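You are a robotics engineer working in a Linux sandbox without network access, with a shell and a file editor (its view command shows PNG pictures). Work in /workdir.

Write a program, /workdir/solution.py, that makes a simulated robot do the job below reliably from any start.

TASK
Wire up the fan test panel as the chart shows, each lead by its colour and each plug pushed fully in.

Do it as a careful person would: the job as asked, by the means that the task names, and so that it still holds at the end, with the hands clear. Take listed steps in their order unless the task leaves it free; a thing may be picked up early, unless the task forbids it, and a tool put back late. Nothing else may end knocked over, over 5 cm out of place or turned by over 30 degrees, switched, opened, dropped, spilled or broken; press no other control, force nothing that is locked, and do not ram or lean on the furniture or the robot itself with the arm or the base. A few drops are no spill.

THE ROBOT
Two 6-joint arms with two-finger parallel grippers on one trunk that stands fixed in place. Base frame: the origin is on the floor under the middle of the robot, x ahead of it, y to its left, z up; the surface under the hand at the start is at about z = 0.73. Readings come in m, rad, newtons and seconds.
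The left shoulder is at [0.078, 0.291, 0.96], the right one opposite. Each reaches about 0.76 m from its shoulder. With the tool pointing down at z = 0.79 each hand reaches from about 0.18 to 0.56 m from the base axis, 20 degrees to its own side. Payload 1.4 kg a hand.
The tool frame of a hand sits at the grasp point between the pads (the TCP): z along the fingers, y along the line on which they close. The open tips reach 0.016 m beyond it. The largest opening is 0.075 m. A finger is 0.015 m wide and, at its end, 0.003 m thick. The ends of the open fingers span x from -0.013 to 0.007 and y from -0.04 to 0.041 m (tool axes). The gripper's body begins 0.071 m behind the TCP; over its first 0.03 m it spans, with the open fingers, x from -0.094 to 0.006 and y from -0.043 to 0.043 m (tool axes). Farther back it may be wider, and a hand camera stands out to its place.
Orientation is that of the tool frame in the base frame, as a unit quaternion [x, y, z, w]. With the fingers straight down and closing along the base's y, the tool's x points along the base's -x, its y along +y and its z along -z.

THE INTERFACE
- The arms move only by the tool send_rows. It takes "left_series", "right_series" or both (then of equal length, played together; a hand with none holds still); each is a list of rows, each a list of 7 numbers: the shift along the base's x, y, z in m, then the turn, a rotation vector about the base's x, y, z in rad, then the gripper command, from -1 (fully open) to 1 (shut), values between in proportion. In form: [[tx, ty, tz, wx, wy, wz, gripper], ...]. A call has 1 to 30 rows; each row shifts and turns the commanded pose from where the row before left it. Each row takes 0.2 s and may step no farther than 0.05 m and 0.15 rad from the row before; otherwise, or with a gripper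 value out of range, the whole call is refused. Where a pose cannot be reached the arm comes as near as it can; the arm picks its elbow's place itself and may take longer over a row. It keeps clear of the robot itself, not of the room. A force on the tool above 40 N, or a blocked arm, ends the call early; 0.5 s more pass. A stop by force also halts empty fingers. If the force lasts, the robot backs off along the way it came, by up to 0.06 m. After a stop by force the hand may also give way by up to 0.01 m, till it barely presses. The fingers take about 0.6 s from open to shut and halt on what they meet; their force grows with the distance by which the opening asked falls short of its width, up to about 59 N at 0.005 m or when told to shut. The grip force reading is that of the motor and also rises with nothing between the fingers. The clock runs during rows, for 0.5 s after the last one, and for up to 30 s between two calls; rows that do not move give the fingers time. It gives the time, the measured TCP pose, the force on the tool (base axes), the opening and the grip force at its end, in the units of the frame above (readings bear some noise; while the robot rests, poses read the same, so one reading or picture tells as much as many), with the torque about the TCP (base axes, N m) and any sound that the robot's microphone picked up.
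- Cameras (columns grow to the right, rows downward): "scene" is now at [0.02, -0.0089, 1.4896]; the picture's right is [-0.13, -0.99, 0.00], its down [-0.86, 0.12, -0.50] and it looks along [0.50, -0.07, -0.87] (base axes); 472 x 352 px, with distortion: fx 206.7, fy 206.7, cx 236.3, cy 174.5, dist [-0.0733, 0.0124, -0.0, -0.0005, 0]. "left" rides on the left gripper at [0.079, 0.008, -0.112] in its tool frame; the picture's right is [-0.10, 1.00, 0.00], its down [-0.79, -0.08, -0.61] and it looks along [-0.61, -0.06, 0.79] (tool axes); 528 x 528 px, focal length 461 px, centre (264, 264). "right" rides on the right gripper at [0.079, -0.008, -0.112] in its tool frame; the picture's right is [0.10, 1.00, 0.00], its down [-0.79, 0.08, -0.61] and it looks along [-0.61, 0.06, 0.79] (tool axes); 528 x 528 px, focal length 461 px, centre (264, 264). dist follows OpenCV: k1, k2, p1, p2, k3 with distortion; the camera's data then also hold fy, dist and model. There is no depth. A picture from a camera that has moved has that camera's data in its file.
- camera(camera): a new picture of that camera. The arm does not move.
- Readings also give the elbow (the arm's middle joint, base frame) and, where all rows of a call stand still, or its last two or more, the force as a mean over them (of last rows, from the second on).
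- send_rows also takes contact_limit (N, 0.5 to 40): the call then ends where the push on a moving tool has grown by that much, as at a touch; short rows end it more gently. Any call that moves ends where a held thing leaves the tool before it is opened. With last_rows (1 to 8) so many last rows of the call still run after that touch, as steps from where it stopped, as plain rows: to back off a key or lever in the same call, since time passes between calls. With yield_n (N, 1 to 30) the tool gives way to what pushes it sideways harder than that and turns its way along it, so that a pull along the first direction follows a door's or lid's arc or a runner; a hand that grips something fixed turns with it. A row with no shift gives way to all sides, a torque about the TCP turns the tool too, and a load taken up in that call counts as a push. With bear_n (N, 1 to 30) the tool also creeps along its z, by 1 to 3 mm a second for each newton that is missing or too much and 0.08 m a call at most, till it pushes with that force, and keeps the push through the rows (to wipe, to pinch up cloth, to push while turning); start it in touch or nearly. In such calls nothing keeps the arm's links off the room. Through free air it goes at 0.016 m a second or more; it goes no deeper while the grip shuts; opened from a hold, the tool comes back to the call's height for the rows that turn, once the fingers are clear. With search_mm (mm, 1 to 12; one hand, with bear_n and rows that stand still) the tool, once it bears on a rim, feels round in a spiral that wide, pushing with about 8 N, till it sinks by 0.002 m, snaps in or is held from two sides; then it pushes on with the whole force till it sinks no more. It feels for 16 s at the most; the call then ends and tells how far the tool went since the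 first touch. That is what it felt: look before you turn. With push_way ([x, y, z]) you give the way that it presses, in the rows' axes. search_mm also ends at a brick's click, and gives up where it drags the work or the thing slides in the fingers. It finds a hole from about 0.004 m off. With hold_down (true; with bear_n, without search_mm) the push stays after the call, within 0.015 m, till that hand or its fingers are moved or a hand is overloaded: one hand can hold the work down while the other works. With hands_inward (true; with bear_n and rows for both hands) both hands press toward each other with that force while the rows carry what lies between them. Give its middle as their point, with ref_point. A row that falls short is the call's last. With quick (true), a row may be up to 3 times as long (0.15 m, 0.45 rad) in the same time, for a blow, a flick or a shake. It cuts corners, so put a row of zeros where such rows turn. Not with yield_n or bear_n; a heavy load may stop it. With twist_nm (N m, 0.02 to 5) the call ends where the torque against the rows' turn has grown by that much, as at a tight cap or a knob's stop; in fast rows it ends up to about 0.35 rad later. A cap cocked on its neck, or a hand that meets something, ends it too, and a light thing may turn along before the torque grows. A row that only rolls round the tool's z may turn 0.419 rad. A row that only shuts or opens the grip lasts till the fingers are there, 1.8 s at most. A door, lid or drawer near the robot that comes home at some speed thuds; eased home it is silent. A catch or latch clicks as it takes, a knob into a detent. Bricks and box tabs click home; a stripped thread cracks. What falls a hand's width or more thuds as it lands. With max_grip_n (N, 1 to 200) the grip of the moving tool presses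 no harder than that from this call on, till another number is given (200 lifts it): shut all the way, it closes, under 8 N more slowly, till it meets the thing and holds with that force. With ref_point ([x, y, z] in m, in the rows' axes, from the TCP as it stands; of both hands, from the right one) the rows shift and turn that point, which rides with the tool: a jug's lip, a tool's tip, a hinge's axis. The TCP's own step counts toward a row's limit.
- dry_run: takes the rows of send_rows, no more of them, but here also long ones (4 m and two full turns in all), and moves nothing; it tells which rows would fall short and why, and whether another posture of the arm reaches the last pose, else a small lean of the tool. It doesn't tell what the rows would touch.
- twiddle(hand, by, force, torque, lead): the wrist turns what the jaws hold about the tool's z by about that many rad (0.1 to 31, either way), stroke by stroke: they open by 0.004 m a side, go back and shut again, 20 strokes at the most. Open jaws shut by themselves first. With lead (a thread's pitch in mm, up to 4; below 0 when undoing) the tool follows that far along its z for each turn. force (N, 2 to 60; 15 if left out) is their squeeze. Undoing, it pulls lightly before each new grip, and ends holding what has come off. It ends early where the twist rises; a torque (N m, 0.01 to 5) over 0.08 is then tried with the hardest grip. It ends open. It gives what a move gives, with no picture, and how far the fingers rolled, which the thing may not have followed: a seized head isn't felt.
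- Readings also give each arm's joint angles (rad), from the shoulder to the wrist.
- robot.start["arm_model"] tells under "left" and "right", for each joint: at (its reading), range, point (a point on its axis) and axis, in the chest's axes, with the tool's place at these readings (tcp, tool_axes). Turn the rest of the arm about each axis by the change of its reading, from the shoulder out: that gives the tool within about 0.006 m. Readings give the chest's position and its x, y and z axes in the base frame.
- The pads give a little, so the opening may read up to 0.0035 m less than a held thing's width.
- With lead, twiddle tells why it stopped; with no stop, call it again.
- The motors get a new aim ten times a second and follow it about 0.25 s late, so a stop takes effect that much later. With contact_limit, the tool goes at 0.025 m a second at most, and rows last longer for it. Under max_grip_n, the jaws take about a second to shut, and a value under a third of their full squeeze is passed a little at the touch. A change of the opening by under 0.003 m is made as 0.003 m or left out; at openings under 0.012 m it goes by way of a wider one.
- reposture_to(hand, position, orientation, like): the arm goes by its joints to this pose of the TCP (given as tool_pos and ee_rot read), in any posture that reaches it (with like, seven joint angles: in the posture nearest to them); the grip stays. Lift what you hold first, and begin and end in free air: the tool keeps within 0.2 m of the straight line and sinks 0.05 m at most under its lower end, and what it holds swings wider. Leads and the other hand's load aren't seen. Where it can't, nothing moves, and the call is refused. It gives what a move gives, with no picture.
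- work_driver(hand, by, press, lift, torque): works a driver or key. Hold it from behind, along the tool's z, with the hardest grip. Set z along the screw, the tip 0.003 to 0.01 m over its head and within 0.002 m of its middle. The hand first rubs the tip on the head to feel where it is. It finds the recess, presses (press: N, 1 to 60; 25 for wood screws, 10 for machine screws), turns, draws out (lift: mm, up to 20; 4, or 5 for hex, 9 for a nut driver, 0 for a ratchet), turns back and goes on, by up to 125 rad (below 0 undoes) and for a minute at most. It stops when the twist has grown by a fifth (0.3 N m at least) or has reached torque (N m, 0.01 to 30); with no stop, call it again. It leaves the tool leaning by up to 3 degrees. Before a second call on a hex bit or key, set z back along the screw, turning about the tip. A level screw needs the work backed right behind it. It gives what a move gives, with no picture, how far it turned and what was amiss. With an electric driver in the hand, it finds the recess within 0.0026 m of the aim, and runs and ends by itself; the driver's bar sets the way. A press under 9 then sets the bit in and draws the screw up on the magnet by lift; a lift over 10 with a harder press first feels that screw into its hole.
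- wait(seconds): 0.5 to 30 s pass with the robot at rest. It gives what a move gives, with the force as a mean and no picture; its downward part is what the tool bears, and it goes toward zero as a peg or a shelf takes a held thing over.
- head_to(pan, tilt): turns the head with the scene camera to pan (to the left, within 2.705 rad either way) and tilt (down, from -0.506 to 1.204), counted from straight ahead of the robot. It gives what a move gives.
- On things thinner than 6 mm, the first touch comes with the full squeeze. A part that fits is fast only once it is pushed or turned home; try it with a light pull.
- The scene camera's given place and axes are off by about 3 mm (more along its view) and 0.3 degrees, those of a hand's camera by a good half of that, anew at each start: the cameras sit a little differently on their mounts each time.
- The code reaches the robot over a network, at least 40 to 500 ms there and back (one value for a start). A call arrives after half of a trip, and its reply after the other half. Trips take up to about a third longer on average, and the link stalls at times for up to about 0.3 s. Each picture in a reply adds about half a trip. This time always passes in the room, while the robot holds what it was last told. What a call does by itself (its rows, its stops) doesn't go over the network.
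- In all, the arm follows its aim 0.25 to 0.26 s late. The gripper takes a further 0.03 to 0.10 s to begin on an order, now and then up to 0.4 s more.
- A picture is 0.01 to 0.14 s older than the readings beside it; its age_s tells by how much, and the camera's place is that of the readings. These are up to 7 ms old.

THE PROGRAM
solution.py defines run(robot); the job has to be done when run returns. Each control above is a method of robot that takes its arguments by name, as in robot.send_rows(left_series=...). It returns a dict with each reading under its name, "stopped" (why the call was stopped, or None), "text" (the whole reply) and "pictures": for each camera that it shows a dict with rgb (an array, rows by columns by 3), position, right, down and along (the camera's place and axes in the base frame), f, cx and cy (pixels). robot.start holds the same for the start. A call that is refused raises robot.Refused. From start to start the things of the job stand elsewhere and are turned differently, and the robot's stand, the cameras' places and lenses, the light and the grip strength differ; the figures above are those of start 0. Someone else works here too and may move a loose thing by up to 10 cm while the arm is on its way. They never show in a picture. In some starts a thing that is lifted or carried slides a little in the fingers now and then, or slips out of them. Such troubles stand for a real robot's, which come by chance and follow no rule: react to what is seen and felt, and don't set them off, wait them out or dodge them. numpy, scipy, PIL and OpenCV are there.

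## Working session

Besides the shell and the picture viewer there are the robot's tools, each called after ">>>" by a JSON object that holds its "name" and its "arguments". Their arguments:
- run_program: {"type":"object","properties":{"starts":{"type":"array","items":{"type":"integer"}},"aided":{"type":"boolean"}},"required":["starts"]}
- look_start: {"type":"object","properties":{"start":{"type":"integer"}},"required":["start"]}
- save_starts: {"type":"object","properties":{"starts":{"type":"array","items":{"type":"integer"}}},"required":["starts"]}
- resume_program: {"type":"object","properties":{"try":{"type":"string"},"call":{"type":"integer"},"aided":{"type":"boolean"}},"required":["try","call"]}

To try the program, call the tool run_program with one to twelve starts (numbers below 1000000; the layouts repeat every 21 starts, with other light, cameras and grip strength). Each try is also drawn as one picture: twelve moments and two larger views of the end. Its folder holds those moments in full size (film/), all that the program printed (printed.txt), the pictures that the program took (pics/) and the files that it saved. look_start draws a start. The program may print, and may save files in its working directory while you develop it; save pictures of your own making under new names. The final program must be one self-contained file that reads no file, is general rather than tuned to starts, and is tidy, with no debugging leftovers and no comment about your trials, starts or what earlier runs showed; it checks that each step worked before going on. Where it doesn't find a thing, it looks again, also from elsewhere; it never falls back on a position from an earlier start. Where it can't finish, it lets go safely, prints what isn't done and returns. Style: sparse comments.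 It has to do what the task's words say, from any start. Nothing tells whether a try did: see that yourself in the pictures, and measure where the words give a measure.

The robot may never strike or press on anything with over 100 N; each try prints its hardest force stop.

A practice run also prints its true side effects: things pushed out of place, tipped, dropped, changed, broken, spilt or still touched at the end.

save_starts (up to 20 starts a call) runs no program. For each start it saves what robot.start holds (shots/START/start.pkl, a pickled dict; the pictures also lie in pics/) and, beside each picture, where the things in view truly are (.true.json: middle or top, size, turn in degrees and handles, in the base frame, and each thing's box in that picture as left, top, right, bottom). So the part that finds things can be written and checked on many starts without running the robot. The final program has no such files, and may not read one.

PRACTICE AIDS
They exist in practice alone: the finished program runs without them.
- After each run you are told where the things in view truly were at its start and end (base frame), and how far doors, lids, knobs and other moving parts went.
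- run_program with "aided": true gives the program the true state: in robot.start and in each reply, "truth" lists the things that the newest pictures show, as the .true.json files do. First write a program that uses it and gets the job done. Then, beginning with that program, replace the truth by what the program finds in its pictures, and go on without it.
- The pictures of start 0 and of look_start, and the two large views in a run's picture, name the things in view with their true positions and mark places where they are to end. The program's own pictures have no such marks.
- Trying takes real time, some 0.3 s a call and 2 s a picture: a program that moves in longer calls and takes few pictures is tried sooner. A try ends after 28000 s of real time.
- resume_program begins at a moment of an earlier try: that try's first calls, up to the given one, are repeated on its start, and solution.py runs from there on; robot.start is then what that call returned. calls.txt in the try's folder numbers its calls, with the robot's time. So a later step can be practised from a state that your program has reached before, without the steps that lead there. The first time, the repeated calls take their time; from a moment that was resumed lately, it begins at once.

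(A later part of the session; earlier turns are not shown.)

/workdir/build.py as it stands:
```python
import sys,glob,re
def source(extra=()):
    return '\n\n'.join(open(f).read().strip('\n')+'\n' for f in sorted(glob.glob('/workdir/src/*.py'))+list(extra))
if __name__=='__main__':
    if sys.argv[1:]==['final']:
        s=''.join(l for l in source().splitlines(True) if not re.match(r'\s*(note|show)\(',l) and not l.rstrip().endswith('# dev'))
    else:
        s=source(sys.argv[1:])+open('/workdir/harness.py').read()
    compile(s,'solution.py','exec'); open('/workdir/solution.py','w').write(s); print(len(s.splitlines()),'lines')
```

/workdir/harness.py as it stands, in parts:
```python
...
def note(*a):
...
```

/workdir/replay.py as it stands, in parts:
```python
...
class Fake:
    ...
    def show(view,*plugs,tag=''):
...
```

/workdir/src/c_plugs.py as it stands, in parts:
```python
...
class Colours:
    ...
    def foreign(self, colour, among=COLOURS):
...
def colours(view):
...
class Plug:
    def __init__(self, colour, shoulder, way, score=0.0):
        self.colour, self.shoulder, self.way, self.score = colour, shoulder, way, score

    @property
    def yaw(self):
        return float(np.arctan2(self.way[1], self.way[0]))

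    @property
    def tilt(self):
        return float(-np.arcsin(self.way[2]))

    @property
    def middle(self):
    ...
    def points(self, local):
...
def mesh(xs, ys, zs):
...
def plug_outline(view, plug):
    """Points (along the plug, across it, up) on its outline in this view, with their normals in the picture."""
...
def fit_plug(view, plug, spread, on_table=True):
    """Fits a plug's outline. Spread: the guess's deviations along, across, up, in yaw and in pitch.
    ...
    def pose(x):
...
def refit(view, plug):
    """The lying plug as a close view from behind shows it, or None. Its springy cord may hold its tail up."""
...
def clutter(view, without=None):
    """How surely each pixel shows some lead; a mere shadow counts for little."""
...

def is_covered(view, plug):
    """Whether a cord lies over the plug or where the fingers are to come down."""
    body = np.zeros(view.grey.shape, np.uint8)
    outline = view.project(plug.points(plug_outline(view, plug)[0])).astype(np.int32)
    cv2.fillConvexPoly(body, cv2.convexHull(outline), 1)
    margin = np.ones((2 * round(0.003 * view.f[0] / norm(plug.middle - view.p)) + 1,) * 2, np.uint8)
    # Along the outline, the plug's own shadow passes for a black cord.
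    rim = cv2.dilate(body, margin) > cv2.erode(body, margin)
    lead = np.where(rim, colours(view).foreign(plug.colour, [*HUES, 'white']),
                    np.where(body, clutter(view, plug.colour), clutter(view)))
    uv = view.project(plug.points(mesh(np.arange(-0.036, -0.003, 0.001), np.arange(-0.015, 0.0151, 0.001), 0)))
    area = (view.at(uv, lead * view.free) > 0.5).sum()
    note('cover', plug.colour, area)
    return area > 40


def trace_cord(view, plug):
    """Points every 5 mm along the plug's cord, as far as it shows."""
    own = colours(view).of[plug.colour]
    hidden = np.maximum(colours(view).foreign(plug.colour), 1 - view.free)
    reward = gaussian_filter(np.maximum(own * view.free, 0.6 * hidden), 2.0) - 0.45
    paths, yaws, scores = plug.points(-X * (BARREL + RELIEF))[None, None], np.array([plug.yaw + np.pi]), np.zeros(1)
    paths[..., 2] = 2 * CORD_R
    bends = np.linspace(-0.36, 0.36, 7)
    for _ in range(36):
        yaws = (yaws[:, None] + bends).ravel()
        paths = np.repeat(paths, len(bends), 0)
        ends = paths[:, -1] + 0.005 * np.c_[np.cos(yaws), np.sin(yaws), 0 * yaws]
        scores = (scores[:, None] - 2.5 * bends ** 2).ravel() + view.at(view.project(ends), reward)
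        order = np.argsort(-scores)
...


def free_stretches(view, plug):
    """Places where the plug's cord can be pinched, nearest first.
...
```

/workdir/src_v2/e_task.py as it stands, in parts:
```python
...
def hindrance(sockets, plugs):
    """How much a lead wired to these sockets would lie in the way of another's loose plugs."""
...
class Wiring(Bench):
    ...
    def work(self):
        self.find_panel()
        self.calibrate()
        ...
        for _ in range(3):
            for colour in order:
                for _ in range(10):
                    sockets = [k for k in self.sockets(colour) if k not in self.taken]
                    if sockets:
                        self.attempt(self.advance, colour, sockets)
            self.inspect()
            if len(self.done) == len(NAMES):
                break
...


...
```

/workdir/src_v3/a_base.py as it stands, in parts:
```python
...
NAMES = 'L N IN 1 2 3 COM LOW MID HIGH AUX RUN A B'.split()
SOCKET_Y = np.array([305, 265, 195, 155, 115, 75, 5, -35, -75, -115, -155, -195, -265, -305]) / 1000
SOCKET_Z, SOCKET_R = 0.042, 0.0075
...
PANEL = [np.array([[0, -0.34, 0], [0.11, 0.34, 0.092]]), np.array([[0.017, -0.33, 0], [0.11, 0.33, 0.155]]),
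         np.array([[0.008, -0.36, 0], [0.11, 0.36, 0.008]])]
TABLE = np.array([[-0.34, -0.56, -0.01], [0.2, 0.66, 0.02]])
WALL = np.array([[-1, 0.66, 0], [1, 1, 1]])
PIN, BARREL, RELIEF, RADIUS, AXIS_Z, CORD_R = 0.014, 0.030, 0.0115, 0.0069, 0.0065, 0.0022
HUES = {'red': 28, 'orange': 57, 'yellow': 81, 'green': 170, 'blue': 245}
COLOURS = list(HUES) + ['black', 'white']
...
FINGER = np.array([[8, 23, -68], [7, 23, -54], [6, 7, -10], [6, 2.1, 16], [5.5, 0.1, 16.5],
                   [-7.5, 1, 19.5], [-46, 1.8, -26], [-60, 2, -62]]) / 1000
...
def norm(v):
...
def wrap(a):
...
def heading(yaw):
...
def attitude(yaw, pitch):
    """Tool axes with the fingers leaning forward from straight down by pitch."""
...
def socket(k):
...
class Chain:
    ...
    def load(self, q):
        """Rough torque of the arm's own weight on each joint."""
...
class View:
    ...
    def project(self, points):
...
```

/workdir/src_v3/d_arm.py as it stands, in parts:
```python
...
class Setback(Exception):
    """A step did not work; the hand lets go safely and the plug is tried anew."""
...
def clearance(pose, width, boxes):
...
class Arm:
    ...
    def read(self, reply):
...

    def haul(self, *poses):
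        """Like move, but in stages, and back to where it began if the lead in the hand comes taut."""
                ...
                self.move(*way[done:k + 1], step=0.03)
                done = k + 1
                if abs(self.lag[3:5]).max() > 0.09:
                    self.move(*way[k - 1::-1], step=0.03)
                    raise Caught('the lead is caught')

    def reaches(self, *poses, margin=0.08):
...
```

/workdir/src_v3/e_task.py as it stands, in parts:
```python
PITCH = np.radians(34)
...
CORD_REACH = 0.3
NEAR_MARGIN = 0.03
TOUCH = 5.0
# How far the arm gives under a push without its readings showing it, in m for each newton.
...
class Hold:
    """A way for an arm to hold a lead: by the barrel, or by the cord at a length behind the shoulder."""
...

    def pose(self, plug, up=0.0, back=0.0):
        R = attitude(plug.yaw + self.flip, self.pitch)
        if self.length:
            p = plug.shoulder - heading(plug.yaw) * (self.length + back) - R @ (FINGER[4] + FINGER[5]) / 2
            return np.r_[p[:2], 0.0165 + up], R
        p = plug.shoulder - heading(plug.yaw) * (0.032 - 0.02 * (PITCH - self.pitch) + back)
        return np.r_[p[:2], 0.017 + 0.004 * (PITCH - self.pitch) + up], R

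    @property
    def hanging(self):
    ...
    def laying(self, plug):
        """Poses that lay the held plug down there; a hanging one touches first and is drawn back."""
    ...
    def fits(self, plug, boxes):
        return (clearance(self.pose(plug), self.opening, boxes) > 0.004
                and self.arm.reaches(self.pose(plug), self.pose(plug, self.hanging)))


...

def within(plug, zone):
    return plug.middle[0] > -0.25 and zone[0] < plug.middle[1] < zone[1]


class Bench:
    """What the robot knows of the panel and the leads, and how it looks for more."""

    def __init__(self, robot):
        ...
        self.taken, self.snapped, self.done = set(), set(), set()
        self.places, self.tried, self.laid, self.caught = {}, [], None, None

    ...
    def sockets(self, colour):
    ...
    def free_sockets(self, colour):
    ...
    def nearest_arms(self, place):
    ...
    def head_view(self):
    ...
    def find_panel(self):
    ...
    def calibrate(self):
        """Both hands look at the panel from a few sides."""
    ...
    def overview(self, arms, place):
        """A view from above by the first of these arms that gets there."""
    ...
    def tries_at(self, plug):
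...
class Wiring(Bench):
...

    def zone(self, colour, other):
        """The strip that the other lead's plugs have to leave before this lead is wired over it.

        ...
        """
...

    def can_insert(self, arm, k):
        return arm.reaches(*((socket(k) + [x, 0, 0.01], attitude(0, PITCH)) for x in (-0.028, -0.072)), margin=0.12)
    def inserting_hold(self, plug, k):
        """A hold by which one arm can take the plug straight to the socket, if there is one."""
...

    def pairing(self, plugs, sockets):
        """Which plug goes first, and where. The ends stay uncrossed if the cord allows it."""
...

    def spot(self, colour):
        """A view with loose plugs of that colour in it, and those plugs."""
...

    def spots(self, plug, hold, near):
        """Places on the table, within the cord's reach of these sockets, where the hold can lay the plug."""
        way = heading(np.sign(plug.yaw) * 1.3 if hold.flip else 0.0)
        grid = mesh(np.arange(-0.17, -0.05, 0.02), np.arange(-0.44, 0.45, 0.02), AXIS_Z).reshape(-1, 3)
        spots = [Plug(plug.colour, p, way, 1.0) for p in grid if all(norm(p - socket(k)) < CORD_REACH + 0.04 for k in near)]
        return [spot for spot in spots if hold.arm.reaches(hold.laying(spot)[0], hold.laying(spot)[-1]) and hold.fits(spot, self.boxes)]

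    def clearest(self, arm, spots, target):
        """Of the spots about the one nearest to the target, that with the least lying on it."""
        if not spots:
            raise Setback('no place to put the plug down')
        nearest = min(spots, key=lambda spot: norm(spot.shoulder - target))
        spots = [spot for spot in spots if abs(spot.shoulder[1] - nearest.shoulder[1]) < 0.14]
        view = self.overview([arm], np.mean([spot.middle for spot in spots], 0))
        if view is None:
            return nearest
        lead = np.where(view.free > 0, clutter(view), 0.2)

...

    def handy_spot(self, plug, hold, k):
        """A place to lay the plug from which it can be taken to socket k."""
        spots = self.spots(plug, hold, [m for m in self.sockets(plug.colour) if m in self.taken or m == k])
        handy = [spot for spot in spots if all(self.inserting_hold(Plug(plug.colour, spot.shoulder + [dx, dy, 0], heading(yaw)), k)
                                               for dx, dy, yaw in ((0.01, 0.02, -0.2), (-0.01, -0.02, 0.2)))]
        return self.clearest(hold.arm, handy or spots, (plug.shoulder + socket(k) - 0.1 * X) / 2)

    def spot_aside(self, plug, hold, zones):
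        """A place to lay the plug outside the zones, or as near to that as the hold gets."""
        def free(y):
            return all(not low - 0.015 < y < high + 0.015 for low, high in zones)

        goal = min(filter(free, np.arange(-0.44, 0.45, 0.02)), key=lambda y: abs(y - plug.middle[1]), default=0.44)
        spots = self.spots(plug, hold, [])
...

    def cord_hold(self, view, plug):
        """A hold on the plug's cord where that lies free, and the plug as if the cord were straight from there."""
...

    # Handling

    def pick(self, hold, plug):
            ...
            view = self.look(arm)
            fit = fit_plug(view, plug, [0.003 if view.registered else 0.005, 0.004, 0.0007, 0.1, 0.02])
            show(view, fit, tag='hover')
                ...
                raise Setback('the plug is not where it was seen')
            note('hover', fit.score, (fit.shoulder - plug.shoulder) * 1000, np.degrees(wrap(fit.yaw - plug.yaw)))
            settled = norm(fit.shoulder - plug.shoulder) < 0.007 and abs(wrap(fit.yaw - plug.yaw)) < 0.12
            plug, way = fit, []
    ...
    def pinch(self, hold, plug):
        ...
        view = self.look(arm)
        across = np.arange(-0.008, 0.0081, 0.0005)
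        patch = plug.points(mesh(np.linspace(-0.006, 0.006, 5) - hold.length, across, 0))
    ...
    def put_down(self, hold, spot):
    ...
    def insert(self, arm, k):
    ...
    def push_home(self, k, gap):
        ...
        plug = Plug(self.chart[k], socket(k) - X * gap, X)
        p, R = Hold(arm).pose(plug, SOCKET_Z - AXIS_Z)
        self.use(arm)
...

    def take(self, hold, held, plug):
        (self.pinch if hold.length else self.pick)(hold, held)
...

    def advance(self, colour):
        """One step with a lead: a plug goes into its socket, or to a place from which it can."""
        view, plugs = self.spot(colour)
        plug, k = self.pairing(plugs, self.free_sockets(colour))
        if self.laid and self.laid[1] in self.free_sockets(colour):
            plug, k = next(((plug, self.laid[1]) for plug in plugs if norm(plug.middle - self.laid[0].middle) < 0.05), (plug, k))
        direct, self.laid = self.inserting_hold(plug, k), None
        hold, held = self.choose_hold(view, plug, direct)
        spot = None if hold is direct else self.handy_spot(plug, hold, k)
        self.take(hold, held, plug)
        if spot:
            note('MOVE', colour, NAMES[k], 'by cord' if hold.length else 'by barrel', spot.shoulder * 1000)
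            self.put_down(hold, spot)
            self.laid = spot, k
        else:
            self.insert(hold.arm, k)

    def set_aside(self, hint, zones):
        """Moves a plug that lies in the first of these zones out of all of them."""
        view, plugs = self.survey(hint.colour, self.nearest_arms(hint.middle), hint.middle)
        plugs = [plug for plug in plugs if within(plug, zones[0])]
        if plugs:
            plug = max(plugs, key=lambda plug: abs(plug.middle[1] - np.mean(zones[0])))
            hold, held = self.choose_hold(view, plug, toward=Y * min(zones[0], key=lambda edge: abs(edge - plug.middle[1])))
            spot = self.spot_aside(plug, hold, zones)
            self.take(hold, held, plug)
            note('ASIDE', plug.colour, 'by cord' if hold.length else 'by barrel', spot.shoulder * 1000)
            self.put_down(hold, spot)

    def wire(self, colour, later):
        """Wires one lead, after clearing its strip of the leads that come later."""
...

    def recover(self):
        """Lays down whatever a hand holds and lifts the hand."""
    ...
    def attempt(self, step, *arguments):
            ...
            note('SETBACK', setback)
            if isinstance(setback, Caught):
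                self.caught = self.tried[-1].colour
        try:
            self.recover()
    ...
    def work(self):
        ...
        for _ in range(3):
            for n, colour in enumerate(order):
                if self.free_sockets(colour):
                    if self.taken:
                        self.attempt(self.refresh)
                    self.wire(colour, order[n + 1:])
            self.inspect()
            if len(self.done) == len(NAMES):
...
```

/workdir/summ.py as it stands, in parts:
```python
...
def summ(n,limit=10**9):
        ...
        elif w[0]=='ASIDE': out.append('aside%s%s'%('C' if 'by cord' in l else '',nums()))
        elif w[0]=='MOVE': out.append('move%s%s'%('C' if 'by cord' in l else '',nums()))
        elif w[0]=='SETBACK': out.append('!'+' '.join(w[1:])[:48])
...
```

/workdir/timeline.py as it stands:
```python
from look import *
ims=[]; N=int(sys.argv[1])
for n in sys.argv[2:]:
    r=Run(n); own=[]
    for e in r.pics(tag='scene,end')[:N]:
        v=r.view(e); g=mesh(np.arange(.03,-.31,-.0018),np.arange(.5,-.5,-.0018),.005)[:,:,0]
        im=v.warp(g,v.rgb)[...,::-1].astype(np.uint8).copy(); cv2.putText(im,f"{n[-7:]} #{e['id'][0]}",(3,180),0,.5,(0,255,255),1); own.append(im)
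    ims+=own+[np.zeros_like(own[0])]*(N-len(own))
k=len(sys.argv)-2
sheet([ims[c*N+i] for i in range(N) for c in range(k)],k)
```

View /workdir/v/a.png

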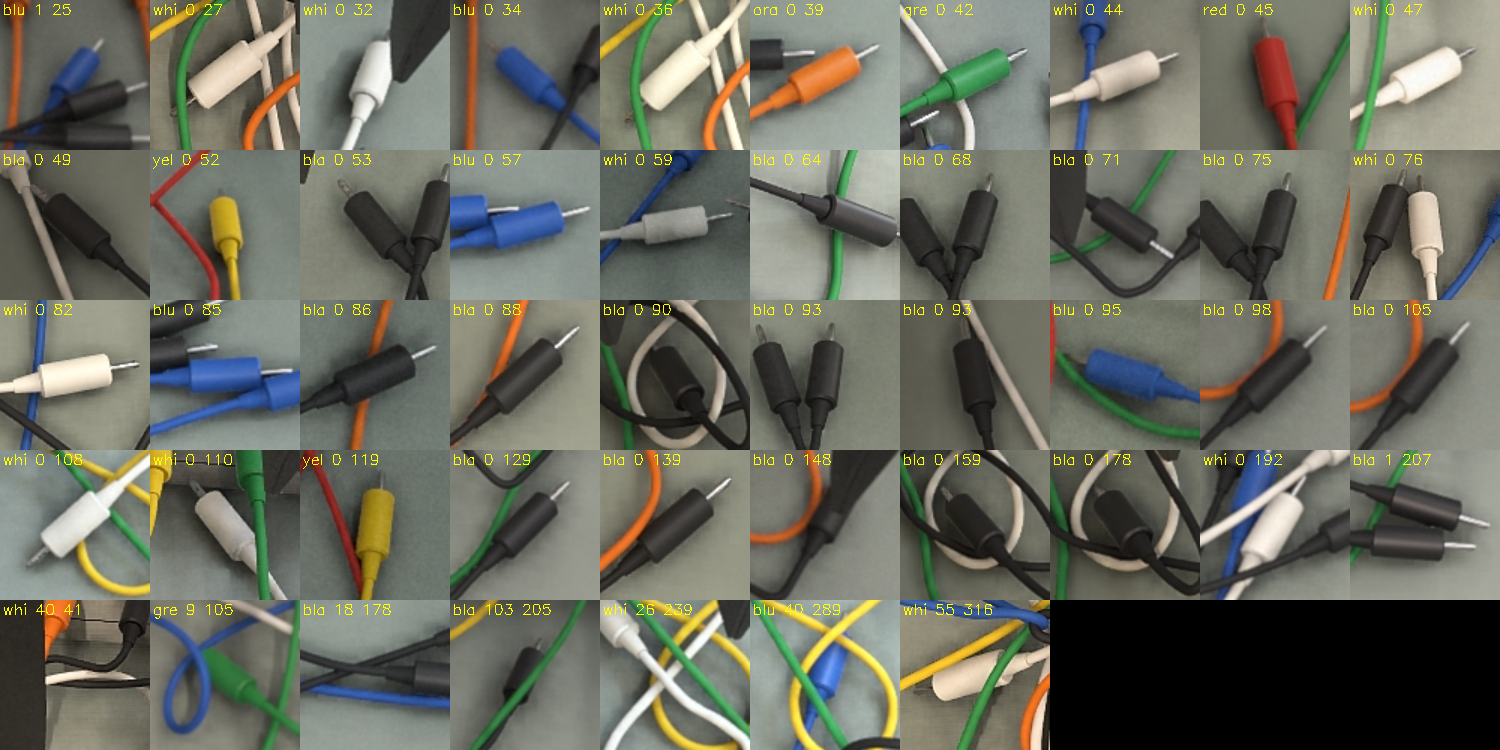

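```bash
cd /workdir && python3 - <<'E'
s=open('src/c_plugs.py').read()
a=s.index('def is_covered'); b=s.index('def trace_cord')
s=s[:a]+'''def cover(view, plug):
    """How much lies over the plug or where the fingers are to come down; above 1 the barrel is hard to take."""
    body = np.zeros(view.grey.shape, np.uint8)
    outline = view.project(plug.points(plug_outline(view, plug)[0])).astype(np.int32)
    cv2.fillConvexPoly(body, cv2.convexHull(outline), 1)
    margin = np.ones((2 * round(0.003 * view.f[0] / norm(plug.middle - view.p)) + 1,) * 2, np.uint8)
    core = cv2.erode(body, margin)
    # Along the outline, the plug's own shadow passes for a black cord.
    lead = np.where(cv2.dilate(body, margin) > core, colours(view).foreign(plug.colour, [*HUES, 'white']),
                    np.where(body, clutter(view, plug.colour), clutter(view)))
    uv = view.project(plug.points(mesh(np.arange(-0.036, -0.003, 0.001), np.arange(-0.015, 0.0151, 0.001), 0)))
    return float(((view.at(uv, lead * view.free) > 0.5) * (1 + 5 * view.at(uv, core))).sum()) / 90


'''+s[b:]
s=s.replace("    for _ in range(36):\n        yaws","    for _ in range(40):\n        yaws")
open('src/c_plugs.py','w').write(s)

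s=open('src/a_base.py').read()
s=s.replace("TABLE = np.array([[-0.34, -0.56,","TABLE = np.array([[-0.34, -0.53,")
open('src/a_base.py','w').write(s)

s=open('src/e_task.py').read()
def cut(a,b,new=''):
    global s
    i=s.index(a); j=s.index(b,i); s=s[:i]+new+s[j:]
def rep(a,b):
    global s
    assert s.count(a)==1,(a,s.count(a)); s=s.replace(a,b)
rep("NEAR_MARGIN = 0.03\n","")
cut("    def pose(self, plug, up=0.0","    @property\n    def hanging",'''    def pose(self, plug, up=0.0, back=0.0):
        if self.length:
            R = attitude(plug.yaw + self.flip, self.pitch)
            p = plug.shoulder - heading(plug.yaw) * (self.length + back) - R @ (FINGER[4] + FINGER[5]) / 2
            return np.r_[p[:2], 0.0165 + up], R
        p = plug.points([-0.032, 0, 0.0105] + np.array([0.02, 0, 0.004]) * (PITCH - self.pitch))
        return p + up * Z - back * heading(plug.yaw), attitude(plug.yaw, self.pitch * (1 - plug.tilt / PITCH))

''')
rep('''        return (clearance(self.pose(plug), self.opening, boxes) > 0.004
''','''        return (clearance(self.pose(plug), self.opening, boxes) > 0.004
                and clearance(self.pose(plug), self.opening, PANEL[1:2]) > (0.004 if self.pitch == PITCH else 0.018)
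''')
cut("def within(","class Bench",'''def hindrance(sockets, plug):
    """How much a lead wired to these sockets would lie in the way of a loose plug."""
    middle, half = SOCKET_Y[sockets].mean(), abs(np.diff(SOCKET_Y[sockets])[0]) / 2
    angles = np.linspace(0, np.pi, 40)
    loop = np.c_[-0.03 - np.sqrt(max(0.19 ** 2 - half ** 2, 0.001)) * np.sin(angles), middle + half * np.cos(angles)]
    apart = np.linalg.norm(loop - plug.middle[:2], axis=1).min()
    return np.exp(-(apart / 0.03) ** 2) + 0.3 * (abs(plug.middle[1] - middle) < half)


def hoisting(arm, start, landing):
    """Poses that raise a lead by its plug till the other one hangs free, and let that down at the landing."""
    def at(x, y, z, pitch):
        return np.array([x, y, z]), attitude(0, pitch)

    for top, y in itertools.product((0.47, 0.42), np.linspace(start, landing, 4)):
        poses = [at(-0.12, y, 0.25, PITCH), at(-0.12, y, top, 1.05), at(-0.07, landing, top, 1.05),
                 at(-0.16, landing, 0.33, 0.85), at(-0.17, landing, 0.2, PITCH)]
        if arm.reaches(*poses):
            return poses
    return None


''')
rep("self.places, self.tried, self.laid, self.caught = {}, [], None, None","self.places, self.tried, self.laid, self.trapped = {}, [], None, {}")
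cut("    def zone(self","    def can_insert",'''    def traps(self, wired, colour):
        """Whether a wired lead lies over another one that is too short to reach its own sockets if they link."""
        own = SOCKET_Y[self.sockets(wired)]
        return (abs(own.mean() - SOCKET_Y[self.sockets(colour)].mean()) > 0.3
                and any(own.min() - 0.03 < plug.middle[1] < own.max() + 0.03 for plug in self.places[colour][:2]))

    def order(self):
        """The leads in the order in which they get least in each other's way. Black and white are hard to see in a heap."""
        def cost(first, later):
            way = [plug.middle[1] for plug in self.places[first][:2]] + list(SOCKET_Y[self.sockets(first)])
            return (1 if later in HUES else 3) * (self.traps(first, later) + sum(
                hindrance(self.sockets(first), plug) + 0.2 * (min(way) < plug.middle[1] < max(way)) for plug in self.places[later][:2]))

        costs = {pair: cost(*pair) for pair in itertools.permutations(COLOURS, 2)}
        return min(itertools.permutations(COLOURS), key=lambda order: sum(map(costs.get, itertools.combinations(order, 2))))

''')
cut("    def pairing(self","    def spot(self",'''    def pairing(self, plugs, sockets, trouble=lambda plug: 0.0):
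        """Which plug goes first, and where: one that is easy to take, and so that the other is neither crossed nor dragged."""
        def cost(pair):
            plug, k = pair
            total = trouble(plug) + 0.4 * (not self.inserting_hold(plug, k)) + 0.2 * norm(plug.shoulder - socket(k))
            for other, m in itertools.product(set(plugs) - {plug}, set(sockets) - {k}):
                side = plug.middle[1] - other.middle[1]
                total += 0.1 * (side * (SOCKET_Y[k] - SOCKET_Y[m]) < 0) + 0.15 * (side * (SOCKET_Y[k] - other.middle[1]) < 0)
                total += 0.2 * (norm(other.shoulder - socket(k)) > CORD_REACH)
            return total

        return min(itertools.product(plugs, sockets), key=cost)

''')
cut("    def spots(self","    def clearest",'''    def spots(self, plug, hold, near):
        """Places on the table, within the cord's reach of these sockets, where the hold can lay the plug."""
        grid = mesh(np.arange(-0.17, -0.05, 0.02), np.arange(-0.44, 0.45, 0.02), AXIS_Z).reshape(-1, 3)
        grid = [p for p in grid if all(norm(p - socket(k)) < CORD_REACH + 0.04 for k in near)]
        for yaw in (1.3, 1.9) if hold.flip else (0.0, 0.6):
            spots = [Plug(plug.colour, p, heading(np.sign(plug.yaw) * yaw), 1.0) for p in grid]
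            spots = [spot for spot in spots if hold.fits(spot, self.boxes) and hold.arm.reaches(hold.laying(spot)[0])]
            if spots:
                return spots
        return []

    def handy(self, spots, k):
        """Those of the spots from which a plug can go straight to socket k, even if it comes to lie a little off."""
        return [spot for spot in spots if all(self.inserting_hold(Plug(spot.colour, spot.shoulder + [dx, dy, 0], heading(yaw)), k)
                                              for dx, dy, yaw in ((0.01, 0.02, -0.2), (-0.01, -0.02, 0.2)))] or spots

''')
cut("    def handy_spot","    def cord_hold",'''    def handy_spot(self, plug, hold, k):
        """A place to lay the plug on its way to socket k."""
        spots = self.spots(plug, hold, [m for m in self.sockets(plug.colour) if m in self.taken or m == k])
        return self.clearest(hold.arm, self.handy(spots, k), (plug.shoulder + socket(k) - 0.1 * X) / 2)

    def landing(self, plug, arm, k):
        """Where a hoisted lead's loose plug is to come down, if the held one goes to socket k."""
        spots = [Plug(plug.colour, np.array([-0.1, y, AXIS_Z]), X, 1.0) for y in SOCKET_Y[k] + np.arange(-0.2, 0.21, 0.02)]
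        spots = [spot for spot in spots if hoisting(arm, plug.middle[1], spot.middle[1])]
        other, = set(self.sockets(plug.colour)) - {k}
        return self.clearest(arm, self.handy(spots, other), socket(k) - 0.1 * X) if spots else None

''')
cut("    def cord_hold","    # Handling",'''    def cord_hold(self, view, plug, k):
        """A hold on the plug's cord where that lies free, and the plug as if the cord were straight from there."""
        useless = set()
        for again in (False, True):
            if again:
                place = trace_cord(view, plug)[-1]
                view = self.overview(self.nearest_arms(place), place) or view
            stretches = list(free_stretches(view, plug))
            stretches = stretches[4 * self.tries_at(plug):] + stretches[:4 * self.tries_at(plug)]
            for flip, (length, straight) in itertools.product((0.0, np.pi), stretches):
                for arm, pitch in itertools.product(self.nearest_arms(plug.middle), (0.23, 0.0, PITCH)):
                    hold = Hold(arm, pitch, length, flip)
                    if (arm, pitch, flip) not in useless and hold.fits(straight, self.boxes):
                        if self.spots(plug, hold, [k]):
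                            show(view, plug, straight, tag='cord')
                            return hold, straight
                        useless.add((arm, pitch, flip))
        return None

    def choose_hold(self, view, plug, k, direct):
        """How to take the plug: by the barrel, or by the cord if the barrel is covered. What has failed is varied."""
        covered, tries = cover(view, plug), self.tries_at(plug)
        by_cord = tries % 3 != 2 if covered > 1 else tries % 2 == 1 if covered > 0.4 else tries >= 2
        note('PLAN', plug.colour, plug.shoulder * 1000, np.degrees(plug.yaw), NAMES[k], 'by cord' * int(by_cord), 'try', tries, 'cover', covered)
        holds = (Hold(arm, pitch) for arm in self.nearest_arms(plug.middle) for pitch in (PITCH, 0.25, 0.0))
        hold = direct or next((hold for hold in holds if hold.fits(plug, self.boxes) and self.spots(plug, hold, [k])), None)
        hold, held = (self.cord_hold(view, plug, k) if by_cord or not hold else None) or (hold, plug)
        self.tried.append(plug)
        if not hold:
            raise Setback('no hand gets at the plug')
        return hold, held

''')
cut("            fit = fit_plug(view, plug, [0.003 if","            note('hover'",'''            fit = refit(view, plug)
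            show(view, fit, tag='hover')
            if fit is None:
                raise Setback('the plug is not where it was seen')
''')
rep("np.degrees(wrap(fit.yaw - plug.yaw)))","np.degrees(wrap(fit.yaw - plug.yaw)), 'tilt', np.degrees(fit.tilt))")
rep("settled = norm(fit.shoulder - plug.shoulder) < 0.007 and abs(wrap(fit.yaw - plug.yaw)) < 0.12","settled = norm(fit.shoulder - plug.shoulder) < 0.007 and norm(fit.way - plug.way) < 0.12")
rep("across = np.arange(-0.008, 0.0081, 0.0005)","across = np.arange(-0.014, 0.0141, 0.0005)")
rep("Hold(arm).pose(plug, SOCKET_Z - AXIS_Z)","Hold(arm).pose(plug)")
cut("    def take(self","    def recover",'''    def advance(self, colour):
        """One step with a lead: a plug goes into its socket, or to a place from which it can."""
        view, plugs = self.spot(colour)
        free = self.free_sockets(colour)
        plug, k = self.pairing(plugs, free, lambda plug: 0.5 * min(cover(view, plug), 2) + 0.3 * self.tries_at(plug))
        if self.laid and self.laid[1] in free:
            plug, k = next(((plug, self.laid[1]) for plug in plugs if norm(plug.middle - self.laid[0].middle) < 0.05), (plug, k))
        self.trapped.setdefault(colour, any(self.traps(self.chart[m], colour) for m in self.taken))
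        direct, self.laid = self.inserting_hold(plug, k), None
        hold, held = self.choose_hold(view, plug, k, direct)
        spot = None if hold is direct else self.handy_spot(plug, hold, k)
        landing = self.trapped[colour] and len(free) == 2 and not hold.length and self.landing(plug, hold.arm, k)
        (self.pinch if hold.length else self.pick)(hold, held)
        self.places[colour].remove(plug)
        if landing:
            note('HOIST', colour, landing.shoulder * 1000)
            hold.arm.haul(*hoisting(hold.arm, plug.middle[1], landing.middle[1]), film=self.film)
            self.places[colour], self.trapped[colour] = [landing], False
        if spot:
            note('MOVE', colour, NAMES[k], 'by cord' if hold.length else 'by barrel', spot.shoulder * 1000)
            self.put_down(hold, spot)
            self.laid = spot, k
        else:
            self.insert(hold.arm, k)

    def film(self):  # dev
        show(self.head_view(), tag='film')  # dev

''')
rep('''            if isinstance(setback, Caught):
                self.caught = self.tried[-1].colour
''','''            if isinstance(setback, Caught):
                self.trapped[self.tried[-1].colour] = True
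''')
rep('''            for n, colour in enumerate(order):
                if self.free_sockets(colour):
                    if self.taken:
                        self.attempt(self.refresh)
                    self.wire(colour, order[n + 1:])
''','''            for colour in order:
                if self.free_sockets(colour) and self.taken:
                    self.attempt(self.refresh)
                for _ in range(10):
                    if self.free_sockets(colour):
                        self.attempt(self.advance, colour)
''')
open('src/e_task.py','w').write(s)
s=open('src/d_arm.py').read()
s=s.replace("def haul(self, *poses):","def haul(self, *poses, film=None):").replace("                done = k + 1\n","                done = k + 1\n                film and film()  # dev\n")
open('src/d_arm.py','w').write(s)
s=open('summ.py').read()
s=s.replace("        elif w[0]=='MOVE'","        elif w[0]=='HOIST': out.append('hoist%s'%nums())\n        elif w[0]=='MOVE'")
open('summ.py','w').write(s)
E
python3 build.py && python3 undefined.py; cat > g59.py <<'E'
import time
from look import *
import replay
for s in range(12):
    rb=Fake(f'/workdir/runs/014_start{s}'); H=load(build.source(),rb,True)
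    job=H['Wiring'](rb); job.find_panel(); job.calibrate(); t=time.time()
    order=job.order(); out=[]
    for n,c in enumerate(order):
        ps=job.places[c][:2]; plug,k=job.pairing(ps,job.free_sockets(c)); d=job.inserting_hold(plug,k)
        tr=any(job.traps(o,c) for o in order[:n]); w=''
        if tr:
            arm=d.arm if d else job.nearest_arms(plug.middle)[0]
            ys=[y for y in SOCKET_Y[k]+np.arange(-.2,.21,.04) if H['hoisting'](arm,plug.middle[1],y)]
            hs=[H['hoisting'](arm,plug.middle[1],y) for y in ys]
            w=' T'+(' %d..%d top %s from %s'%(ys[0]*1000,ys[-1]*1000,sorted({round(h[1][0][2],2) for h in hs}),round(hs[0][1][0][1]*1000)) if ys else ' NONE')
        out.append('%s(%s>%s %s%s)'%(c[:3],'L' if plug.middle[1]==max(p.middle[1] for p in ps) else 'R',NAMES[k],d.arm.side[0] if d else '-',w))
    print(s,(job.calibration.x[:2]*1000).round(),*out,round(time.time()-t))
E
python3 g59.py
```

```text
1881 lines
undefined set()
unknown attrs set()
unused {'__getattr__'}
0 [560.  -5.] bla(R>RUN r) whi(L>LOW r T -235..5 top [np.float64(0.42), np.float64(0.47)] from -94) gre(R>3 l) red(L>L l) yel(L>2 l) blu(R>COM r T -195..5 top [np.float64(0.42), np.float64(0.47)] from -280) ora(L>AUX r) 2
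1 [485. -49.] bla(R>B r) whi(L>LOW r) gre(R>3 l) red(L>L l) yel(L>2 l) blu(L>COM r T -155..85 top [np.float64(0.42), np.float64(0.47)] from -206) ora(L>AUX r) 1
2 [558.   8.] bla(R>RUN r) whi(L>1 l) gre(L>3 l) red(L>L l) yel(L>2 l) blu(L>COM r T -195..5 top [np.float64(0.42), np.float64(0.47)] from -208) ora(R>A r) 1
3 [553. 148.] bla(R>RUN l) red(L>L l) whi(L>LOW l T -155..165 top [np.float64(0.42), np.float64(0.47)] from -112) gre(L>3 l) yel(L>2 l) blu(L>N l T 65..465 top [np.float64(0.42), np.float64(0.47)] from -130) ora(R>A r) 1
4 [555.  56.] bla(R>RUN r) whi(L>LOW r) gre(R>HIGH l) red(L>L l) yel(L>2 l) blu(R>COM r T -195..-34 top [np.float64(0.42), np.float64(0.47)] from -280) ora(L>AUX r) 1
5 [544. 152.] bla(R>RUN l) red(L>L l) whi(L>1 l) gre(R>3 l) yel(L>2 l) blu(R>COM l T -155..205 top [np.float64(0.42), np.float64(0.47)] from -201) ora(L>AUX r) 1
6 [545.  49.] bla(R>RUN r) whi(L>LOW r) gre(R>3 l) red(R>IN l) blu(R>COM r T -195..-34 top [np.float64(0.42), np.float64(0.47)] from -248) ora(L>AUX r) yel(L>2 l) 1
7 [553. 148.] bla(R>B r) whi(L>LOW l) gre(R>HIGH l) red(L>L l) yel(L>2 l) blu(L>COM l T -155..205 top [np.float64(0.42), np.float64(0.47)] from -190) ora(L>A -) 1
8 [556.  59.] bla(R>RUN r) red(L>L l) whi(L>LOW r) gre(L>3 l) yel(L>2 l) blu(L>COM r T -195..-34 top [np.float64(0.42), np.float64(0.47)] from -212) ora(L>AUX r) 1
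9 [498.  60.] bla(R>RUN r) whi(L>LOW r T -235..5 top [np.float64(0.42), np.float64(0.47)] from -108) gre(R>HIGH l) yel(R>2 l) red(L>L l) blu(L>COM r T -195..5 top [np.float64(0.42), np.float64(0.47)] from -220) ora(L>A r) 2
10 [497.  44.] bla(R>B r) whi(L>LOW r) gre(L>3 l) yel(R>2 l) red(R>IN l) blu(L>COM r T -195..5 top [np.float64(0.42), np.float64(0.47)] from -190) ora(L>A r) 2
11 [547. 148.] bla(R>RUN l) red(R>IN l) whi(L>LOW l) gre(L>3 l) yel(L>2 l) blu(R>COM l T -155..205 top [np.float64(0.42), np.float64(0.47)] from -197) ora(L>AUX r) 1
```

```bash
cd /workdir && sed -i 's/SOCKET_Y\[self.sockets(colour)\].mean()) > 0.3$/SOCKET_Y[self.sockets(colour)].mean()) > 0.33/' src/e_task.py && grep -n "> 0.33" src/e_task.py && python3 build.py
```

```text
256:        return (abs(own.mean() - SOCKET_Y[self.sockets(colour)].mean()) > 0.33
1881 lines
```

>>> {"name": "run_program", "arguments": {"starts": [1,0,7,8], "aided": true}}

```text
start 1: the program ran to its end; ended at 2167 s after 1176 calls; force stops 3, the hardest at 40 N; side effects: none; picture: runs/015_start1/film.png
truly, at the start (base frame, m): yellow test lead middle [0.35, 0.335, 0.733]; yellow test plug middle [0.465, 0.404, 0.736], turned -73.0 degrees; yellow test plug middle [0.484, 0.339, 0.736], turned -73.0 degrees; red test lead middle [0.303, 0.226, 0.733]; red test plug middle [0.433, 0.264, 0.736], turned -88.0 degrees; red test plug middle [0.435, 0.196, 0.736], turned -88.0 degrees; green test lead middle [0.32, 0.12, 0.733]; green test plug middle [0.449, 0.16, 0.736], turned -87.0 degrees; green test plug middle [0.452, 0.092, 0.736], turned -87.0 degrees; black test lead middle [0.263, -0.152, 0.735]; black test plug middle [0.388, -0.104, 0.736], turned -82.0 degrees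; black test plug middle [0.397, -0.171, 0.737], turned -83.0 degrees; white test lead middle [0.284, -0.173, 0.735]; white test plug middle [0.416, -0.138, 0.736], turned -89.0 degrees; white test plug middle [0.413, -0.207, 0.737], turned -92.0 degrees; blue test lead middle [0.304, -0.221, 0.734]
truly, at the end (base frame, m): yellow test lead middle [0.388, 0.001, 0.769]; yellow test plug middle [0.486, 0.065, 0.772], turned -90.0 degrees; yellow test plug middle [0.486, -0.125, 0.772], turned 90.0 degrees; red test lead middle [0.358, 0.197, 0.751]; red test plug middle [0.485, 0.255, 0.772], turned -90.0 degrees; red test plug middle [0.486, 0.145, 0.772], turned -90.0 degrees; green test lead middle [0.395, -0.104, 0.758]; green test plug middle [0.486, 0.025, 0.772], turned -90.0 degrees; green test plug middle [0.486, -0.165, 0.772], turned 90.0 degrees; black test lead middle [0.406, -0.228, 0.75]; black test plug middle [0.486, -0.245, 0.772], turned -90.0 degrees; black test plug middle [0.486, -0.355, 0.772], turned -91.0 degrees; white test lead middle [0.42, -0.044, 0.759]; white test plug middle [0.486, -0.085, 0.772], turned -90.0 degrees; white test plug middle [0.486, 0.105, 0.772], turned 91.0 degrees; blue test lead middle [0.391, 0.062, 0.768]
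All leads are wired.

start 0: the program ran to its end; ended at 1002 s after 617 calls; force stops 3, the hardest at 42 N; side effects: none; picture: runs/015_start0/film.png
truly, at the start (base frame, m): yellow test lead middle [0.463, 0.369, 0.733]; yellow test plug middle [0.562, 0.457, 0.736], turned -59.0 degrees; yellow test plug middle [0.597, 0.399, 0.736], turned -59.0 degrees; red test lead middle [0.346, 0.304, 0.734]; red test plug middle [0.471, 0.32, 0.738], turned 105.0 degrees; red test plug middle [0.464, 0.263, 0.736], turned 65.0 degrees; green test lead middle [0.36, 0.2, 0.733]; green test plug middle [0.493, 0.172, 0.736], turned -112.0 degrees; green test plug middle [0.467, 0.123, 0.736], turned -112.0 degrees; black test lead middle [0.347, 0.0, 0.733]; black test plug middle [0.476, 0.041, 0.736], turned -87.0 degrees; black test plug middle [0.479, -0.027, 0.736], turned -87.0 degrees; white test lead middle [0.299, -0.183, 0.734]; white test plug middle [0.421, -0.092, 0.736], turned -62.0 degrees; white test plug middle [0.408, -0.162, 0.737], turned -56.0 degrees; blue test lead middle [0.265, -0.274, 0.734]
truly, at the end (base frame, m): yellow test lead middle [0.459, 0.048, 0.758]; yellow test plug middle [0.535, 0.115, 0.772], turned -90.0 degrees; red test lead middle [0.462, 0.185, 0.76]; red test plug middle [0.536, 0.305, 0.772], turned 90.0 degrees; red test plug middle [0.536, 0.195, 0.772], turned 89.0 degrees; green test lead middle [0.435, -0.016, 0.754]; green test plug middle [0.536, -0.115, 0.772], turned -91.0 degrees; green test plug middle [0.536, 0.075, 0.772], turned -89.0 degrees; black test lead middle [0.421, -0.253, 0.75]; black test plug middle [0.536, -0.305, 0.772], turned -90.0 degrees; black test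 plug middle [0.536, -0.195, 0.772], turned -90.0 degrees; white test lead middle [0.447, 0.036, 0.749]; white test plug middle [0.536, -0.035, 0.772], turned -90.0 degrees; white test plug middle [0.536, 0.155, 0.772], turned -89.0 degrees; blue test lead middle [0.461, 0.144, 0.775]; blue test plug middle [0.536, 0.265, 0.772], turned 109.0 degrees
All leads are wired.

start 7: the program ran to its end; ended at 658 s after 430 calls; force stops 1, the hardest at 40 N; side effects: none; picture: runs/015_start7/film.png
truly, at the start (base frame, m): yellow test lead middle [0.313, 0.553, 0.733]; yellow test plug middle [0.447, 0.562, 0.736], turned -100.0 degrees; red test lead middle [0.262, 0.395, 0.733]; red test plug middle [0.394, 0.432, 0.736], turned -86.0 degrees; red test plug middle [0.391, 0.375, 0.736], turned -86.0 degrees; green test lead middle [0.354, 0.33, 0.733]; green test plug middle [0.483, 0.29, 0.736], turned -121.0 degrees; green test plug middle [0.447, 0.232, 0.736], turned -122.0 degrees; black test lead middle [0.333, 0.068, 0.733]; black test plug middle [0.466, 0.093, 0.736], turned -94.0 degrees; black test plug middle [0.461, 0.025, 0.736], turned -94.0 degrees; white test lead middle [0.336, 0.027, 0.734]; white test plug middle [0.466, 0.062, 0.736], turned -90.0 degrees; white test plug middle [0.466, -0.006, 0.736], turned -90.0 degrees; blue test lead middle [0.305, -0.073, 0.733]; blue test plug middle [0.436, -0.04, 0.736], turned -90.0 degrees
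truly, at the end (base frame, m): yellow test lead middle [0.44, 0.159, 0.759]; yellow test plug middle [0.536, 0.265, 0.772], turned -90.0 degrees; yellow test plug middle [0.536, 0.075, 0.772], turned 89.0 degrees; red test lead middle [0.41, 0.399, 0.748]; red test plug middle [0.536, 0.455, 0.772], turned -90.0 degrees; red test plug middle [0.536, 0.345, 0.772], turned -90.0 degrees; green test lead middle [0.414, 0.131, 0.751]; green test plug middle [0.536, 0.225, 0.772], turned -90.0 degrees; green test plug middle [0.536, 0.035, 0.772], turned -90.0 degrees; black test lead middle [0.48, -0.017, 0.759]; black test plug middle [0.536, -0.045, 0.772], turned -90.0 degrees; black test plug middle [0.536, -0.154, 0.772], turned -91.0 degrees; white test lead middle [0.475, 0.165, 0.754]; white test plug middle [0.536, 0.115, 0.772], turned 90.0 degrees; white test plug middle [0.536, 0.304, 0.772], turned 91.0 degrees; blue test lead middle [0.428, 0.286, 0.763]
All leads are wired.

start 8: the program ran to its end; ended at 712 s after 507 calls; force stops 2, the hardest at 40 N; side effects: none; picture: runs/015_start8/film.png
truly, at the start (base frame, m): yellow test lead middle [0.33, 0.394, 0.734]; yellow test plug middle [0.439, 0.475, 0.736], turned -67.0 degrees; yellow test plug middle [0.462, 0.415, 0.736], turned -67.0 degrees; red test lead middle [0.321, 0.335, 0.734]; red test plug middle [0.455, 0.316, 0.736], turned -109.0 degrees; red test plug middle [0.428, 0.255, 0.736], turned -114.0 degrees; green test lead middle [0.247, 0.116, 0.733]; green test plug middle [0.382, 0.114, 0.736], turned -106.0 degrees; green test plug middle [0.363, 0.048, 0.737], turned -106.0 degrees; black test lead middle [0.358, 0.039, 0.733]; black test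 plug middle [0.472, 0.111, 0.736], turned -72.0 degrees; black test plug middle [0.493, 0.046, 0.736], turned -72.0 degrees; white test lead middle [0.356, -0.097, 0.733]; white test plug middle [0.479, -0.042, 0.736], turned -80.0 degrees; white test plug middle [0.49, -0.109, 0.736], turned -80.0 degrees; blue test lead middle [0.286, -0.253, 0.733]
truly, at the end (base frame, m): yellow test lead middle [0.448, 0.089, 0.758]; yellow test plug middle [0.536, 0.165, 0.772], turned -90.0 degrees; yellow test plug middle [0.536, -0.025, 0.772], turned 89.0 degrees; red test lead middle [0.462, 0.226, 0.752]; red test plug middle [0.536, 0.355, 0.772], turned -89.0 degrees; red test plug middle [0.536, 0.245, 0.772], turned -90.0 degrees; green test lead middle [0.415, 0.026, 0.75]; green test plug middle [0.535, 0.125, 0.772], turned -90.0 degrees; green test plug middle [0.536, -0.065, 0.772], turned -91.0 degrees; black test lead middle [0.426, -0.169, 0.753]; black test plug middle [0.536, -0.255, 0.772], turned -90.0 degrees; black test plug middle [0.536, -0.145, 0.772], turned -90.0 degrees; white test lead middle [0.458, 0.085, 0.755]; white test plug middle [0.536, 0.015, 0.772], turned -91.0 degrees; white test plug middle [0.536, 0.205, 0.772], turned -90.0 degrees; blue test lead middle [0.477, 0.216, 0.772]
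All leads are wired.
```

```bash
cd /workdir; cat > sm.sh <<'E'
python3 summ.py ${N:-60} "$@" 2>&1 | sed -e 's/the plug is not where it was seen/notseen/g; s/no hand gets at the plug/nohand/g; s/the grip on the cord reads/cordgrip/g; s/the grip reads/grip/g; s/, /,/g; s/stopped in row [0-9]* (\([lr]\)[^|]*force[^|!]*/FORCE\1/g'
E
sh sm.sh 015_start1 015_start0 015_start7 015_start8; python3 timeline.py 8 015_start1 015_start0 015_start7
```

```text
015_start1 black white green red yellow blue orange ::  #15 black[-90,-120] t s =>B|#40 black[-96,-48] t s =>RUN|#64 white[-71,-85] t s =>LOW|#81 white[-60,-191]C moveC[-70,0]|#97 white[-95,-10] t s =>1|#122 green[-37,211] t s =>3|#146 green[-36,148]C moveC[-90,40]|#161 green[-72,55]C !cordgrip 11.5 mm|#173 green[-74,57]C moveC[-90,0]|#189 green[-50,35]C !cordgrip 12.5 mm|#201 green[-94,36] !nohand|#207 green[-93,41]C !nohand|#234 green[-93,32]C !nohand|#262 green[-38,35]C !the arm fell short|#294 green[-35,33]C !the arm fell short|#304 red[-54,315] t =>L|#325 red[-51,247] t s =>IN|#350 yellow[-23,460] t s =>2|#375 yellow[-23,368] t s =>MID|#408 blue[-56,-278] hoist[-100,105] t s =>COM|#460 blue[-33,-92] moveC[-90,100]|#479 blue[-63,64]C moveC[-90,160] !the lead is caught|#498 blue[-75,119] !the lead is caught|#514 blue[-96,110] !the lead is caught|#532 blue[-109,108]C !cordgrip 0.0 mm|#544 blue[-115,114]C !cordgrip 0.0 mm|#558 blue[-108,122]C moveC[-70,160]|#573 blue[-83,166] t s s s =>N|#600 orange[-43,-354] t s =>AUX|#622 orange[-27,-428] t s =>A|#684 green[-106,35]C !nohand|#708 green[-106,35]C !nohand|#741 green[-52,46]C moveC[-90,0]|#757 green[-39,54] !FORCEr|#776 green[-42,56] !grip 2.2 mm|#791 green[-47,53]C moveC[-110,-40] !the lead is caught|#830 green[-49,36]C !nohand|#858 green[-19,32]C !the arm fell short|#890 green[-49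,36] !nohand|#918 green[-49,36]C !nohand|#967 green[-20,50]C !cordgrip 0.0 mm|#980 green[-6,25]C !the cord is not where it was seen|#1019 green[-65,54]C !nohand !no loose green plug was found|#1071 green[-42,45]C !stopped in row 8 (right hand): the held thing le|#1083 green[-48,34]C moveC[-110,-40] !the lead is caught|#1100 green[-56,44] slid !the lead is caught|#1120 green[-80,0]C moveC[-90,-140]|#1138 green[-81,-113] t s =>HIGH 49
015_start0 black white green red yellow blue orange ::  #15 black[-57,-26] t s =>RUN|#36 black[-62,46] t s =>B|#59 white[-118,-86] t s =>LOW|#88 white[-109,-170] move[-110,0]|#104 white[-117,27] t s =>1|#130 green[-69,118] t s =>3|#158 green[-42,172] move[-130,120]|#175 green[-122,149] t s =>HIGH|#206 red[-74,258] t s =>IN|#224 red[-70,328]C moveC[-170,280]|#238 red[-233,328] t s =>L|#262 yellow[20,464] t =>2|#285 yellow[-27,338] !nohand|#289 yellow[-25,339] !nohand|#293 yellow[-25,339] !cordgrip 0.9 mm|#303 yellow[-27,335]C !nohand !no loose yellow plug was found|#353 yellow[-27,335] !nohand|#357 yellow[-27,335] !nohand|#361 yellow[-27,335] !FORCEl|#374 yellow[-42,311]C moveC[-130,80]|#391 blue[-180,-269] hoist[-100,-95] move[-70,-140]|#432 blue[-70,-139] t s =>COM|#459 blue[-166,-187] t s =>N|#490 orange[-162,-334] t s =>AUX|#515 orange[-128,-406] t s s =>A|#560 yellow[-250,83] move[-170,-80] !FORCEl|#580 yellow[-171,-53] t s =>MID 28
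015_start7 black white green red yellow blue orange ::  #15 black[-71,-58] t s =>RUN|#37 black[-75,-121] t s =>B|#60 white[-76,-109] t s =>LOW|#81 white[-32,-146] t s =>1|#105 green[-91,75] t s =>HIGH|#143 green[-54,146] t t s =>3|#173 red[-143,283] t s =>L|#199 red[-127,193] t s =>IN|#219 yellow[-92,411] t s =>2|#244 yellow[-96,337] t s =>MID|#269 blue[-99,-189] hoist[-100,125] t s =>COM|#321 blue[-140,43] !notseen|#327 blue[-128,59] slid t s s =>N|#360 orange[12,-394] t s =>A|#388 orange[-20,-452] t s =>AUX 16
015_start8 black red white green yellow blue orange ::  #15 black[-44,0] t s =>RUN|#41 black[-67,64] t =>B|#69 red[-82,262] t =>L|#102 red[-108,200] t s =>IN|#128 white[-57,-88] t =>LOW|#153 white[-46,-155] move[-70,0]|#170 white[-62,20] t s =>1|#193 green[-160,73] t =>3|#214 green[-40,-28]C !cordgrip 0.9 mm|#230 green[-51,-25]C moveC[-70,20]|#250 green[-57,61] t =>HIGH|#278 yellow[-101,432] t s =>2|#305 yellow[-79,360] t s =>MID|#335 blue[-122,-263] hoist[-100,-55] t s =>COM|#394 blue[-146,-224] !a pose is out of reach|#400 blue[-146,-222] t slid t s =>N|#448 orange[-8,-377] t s =>AUX|#474 orange[5,-444] t s =>A 19
```

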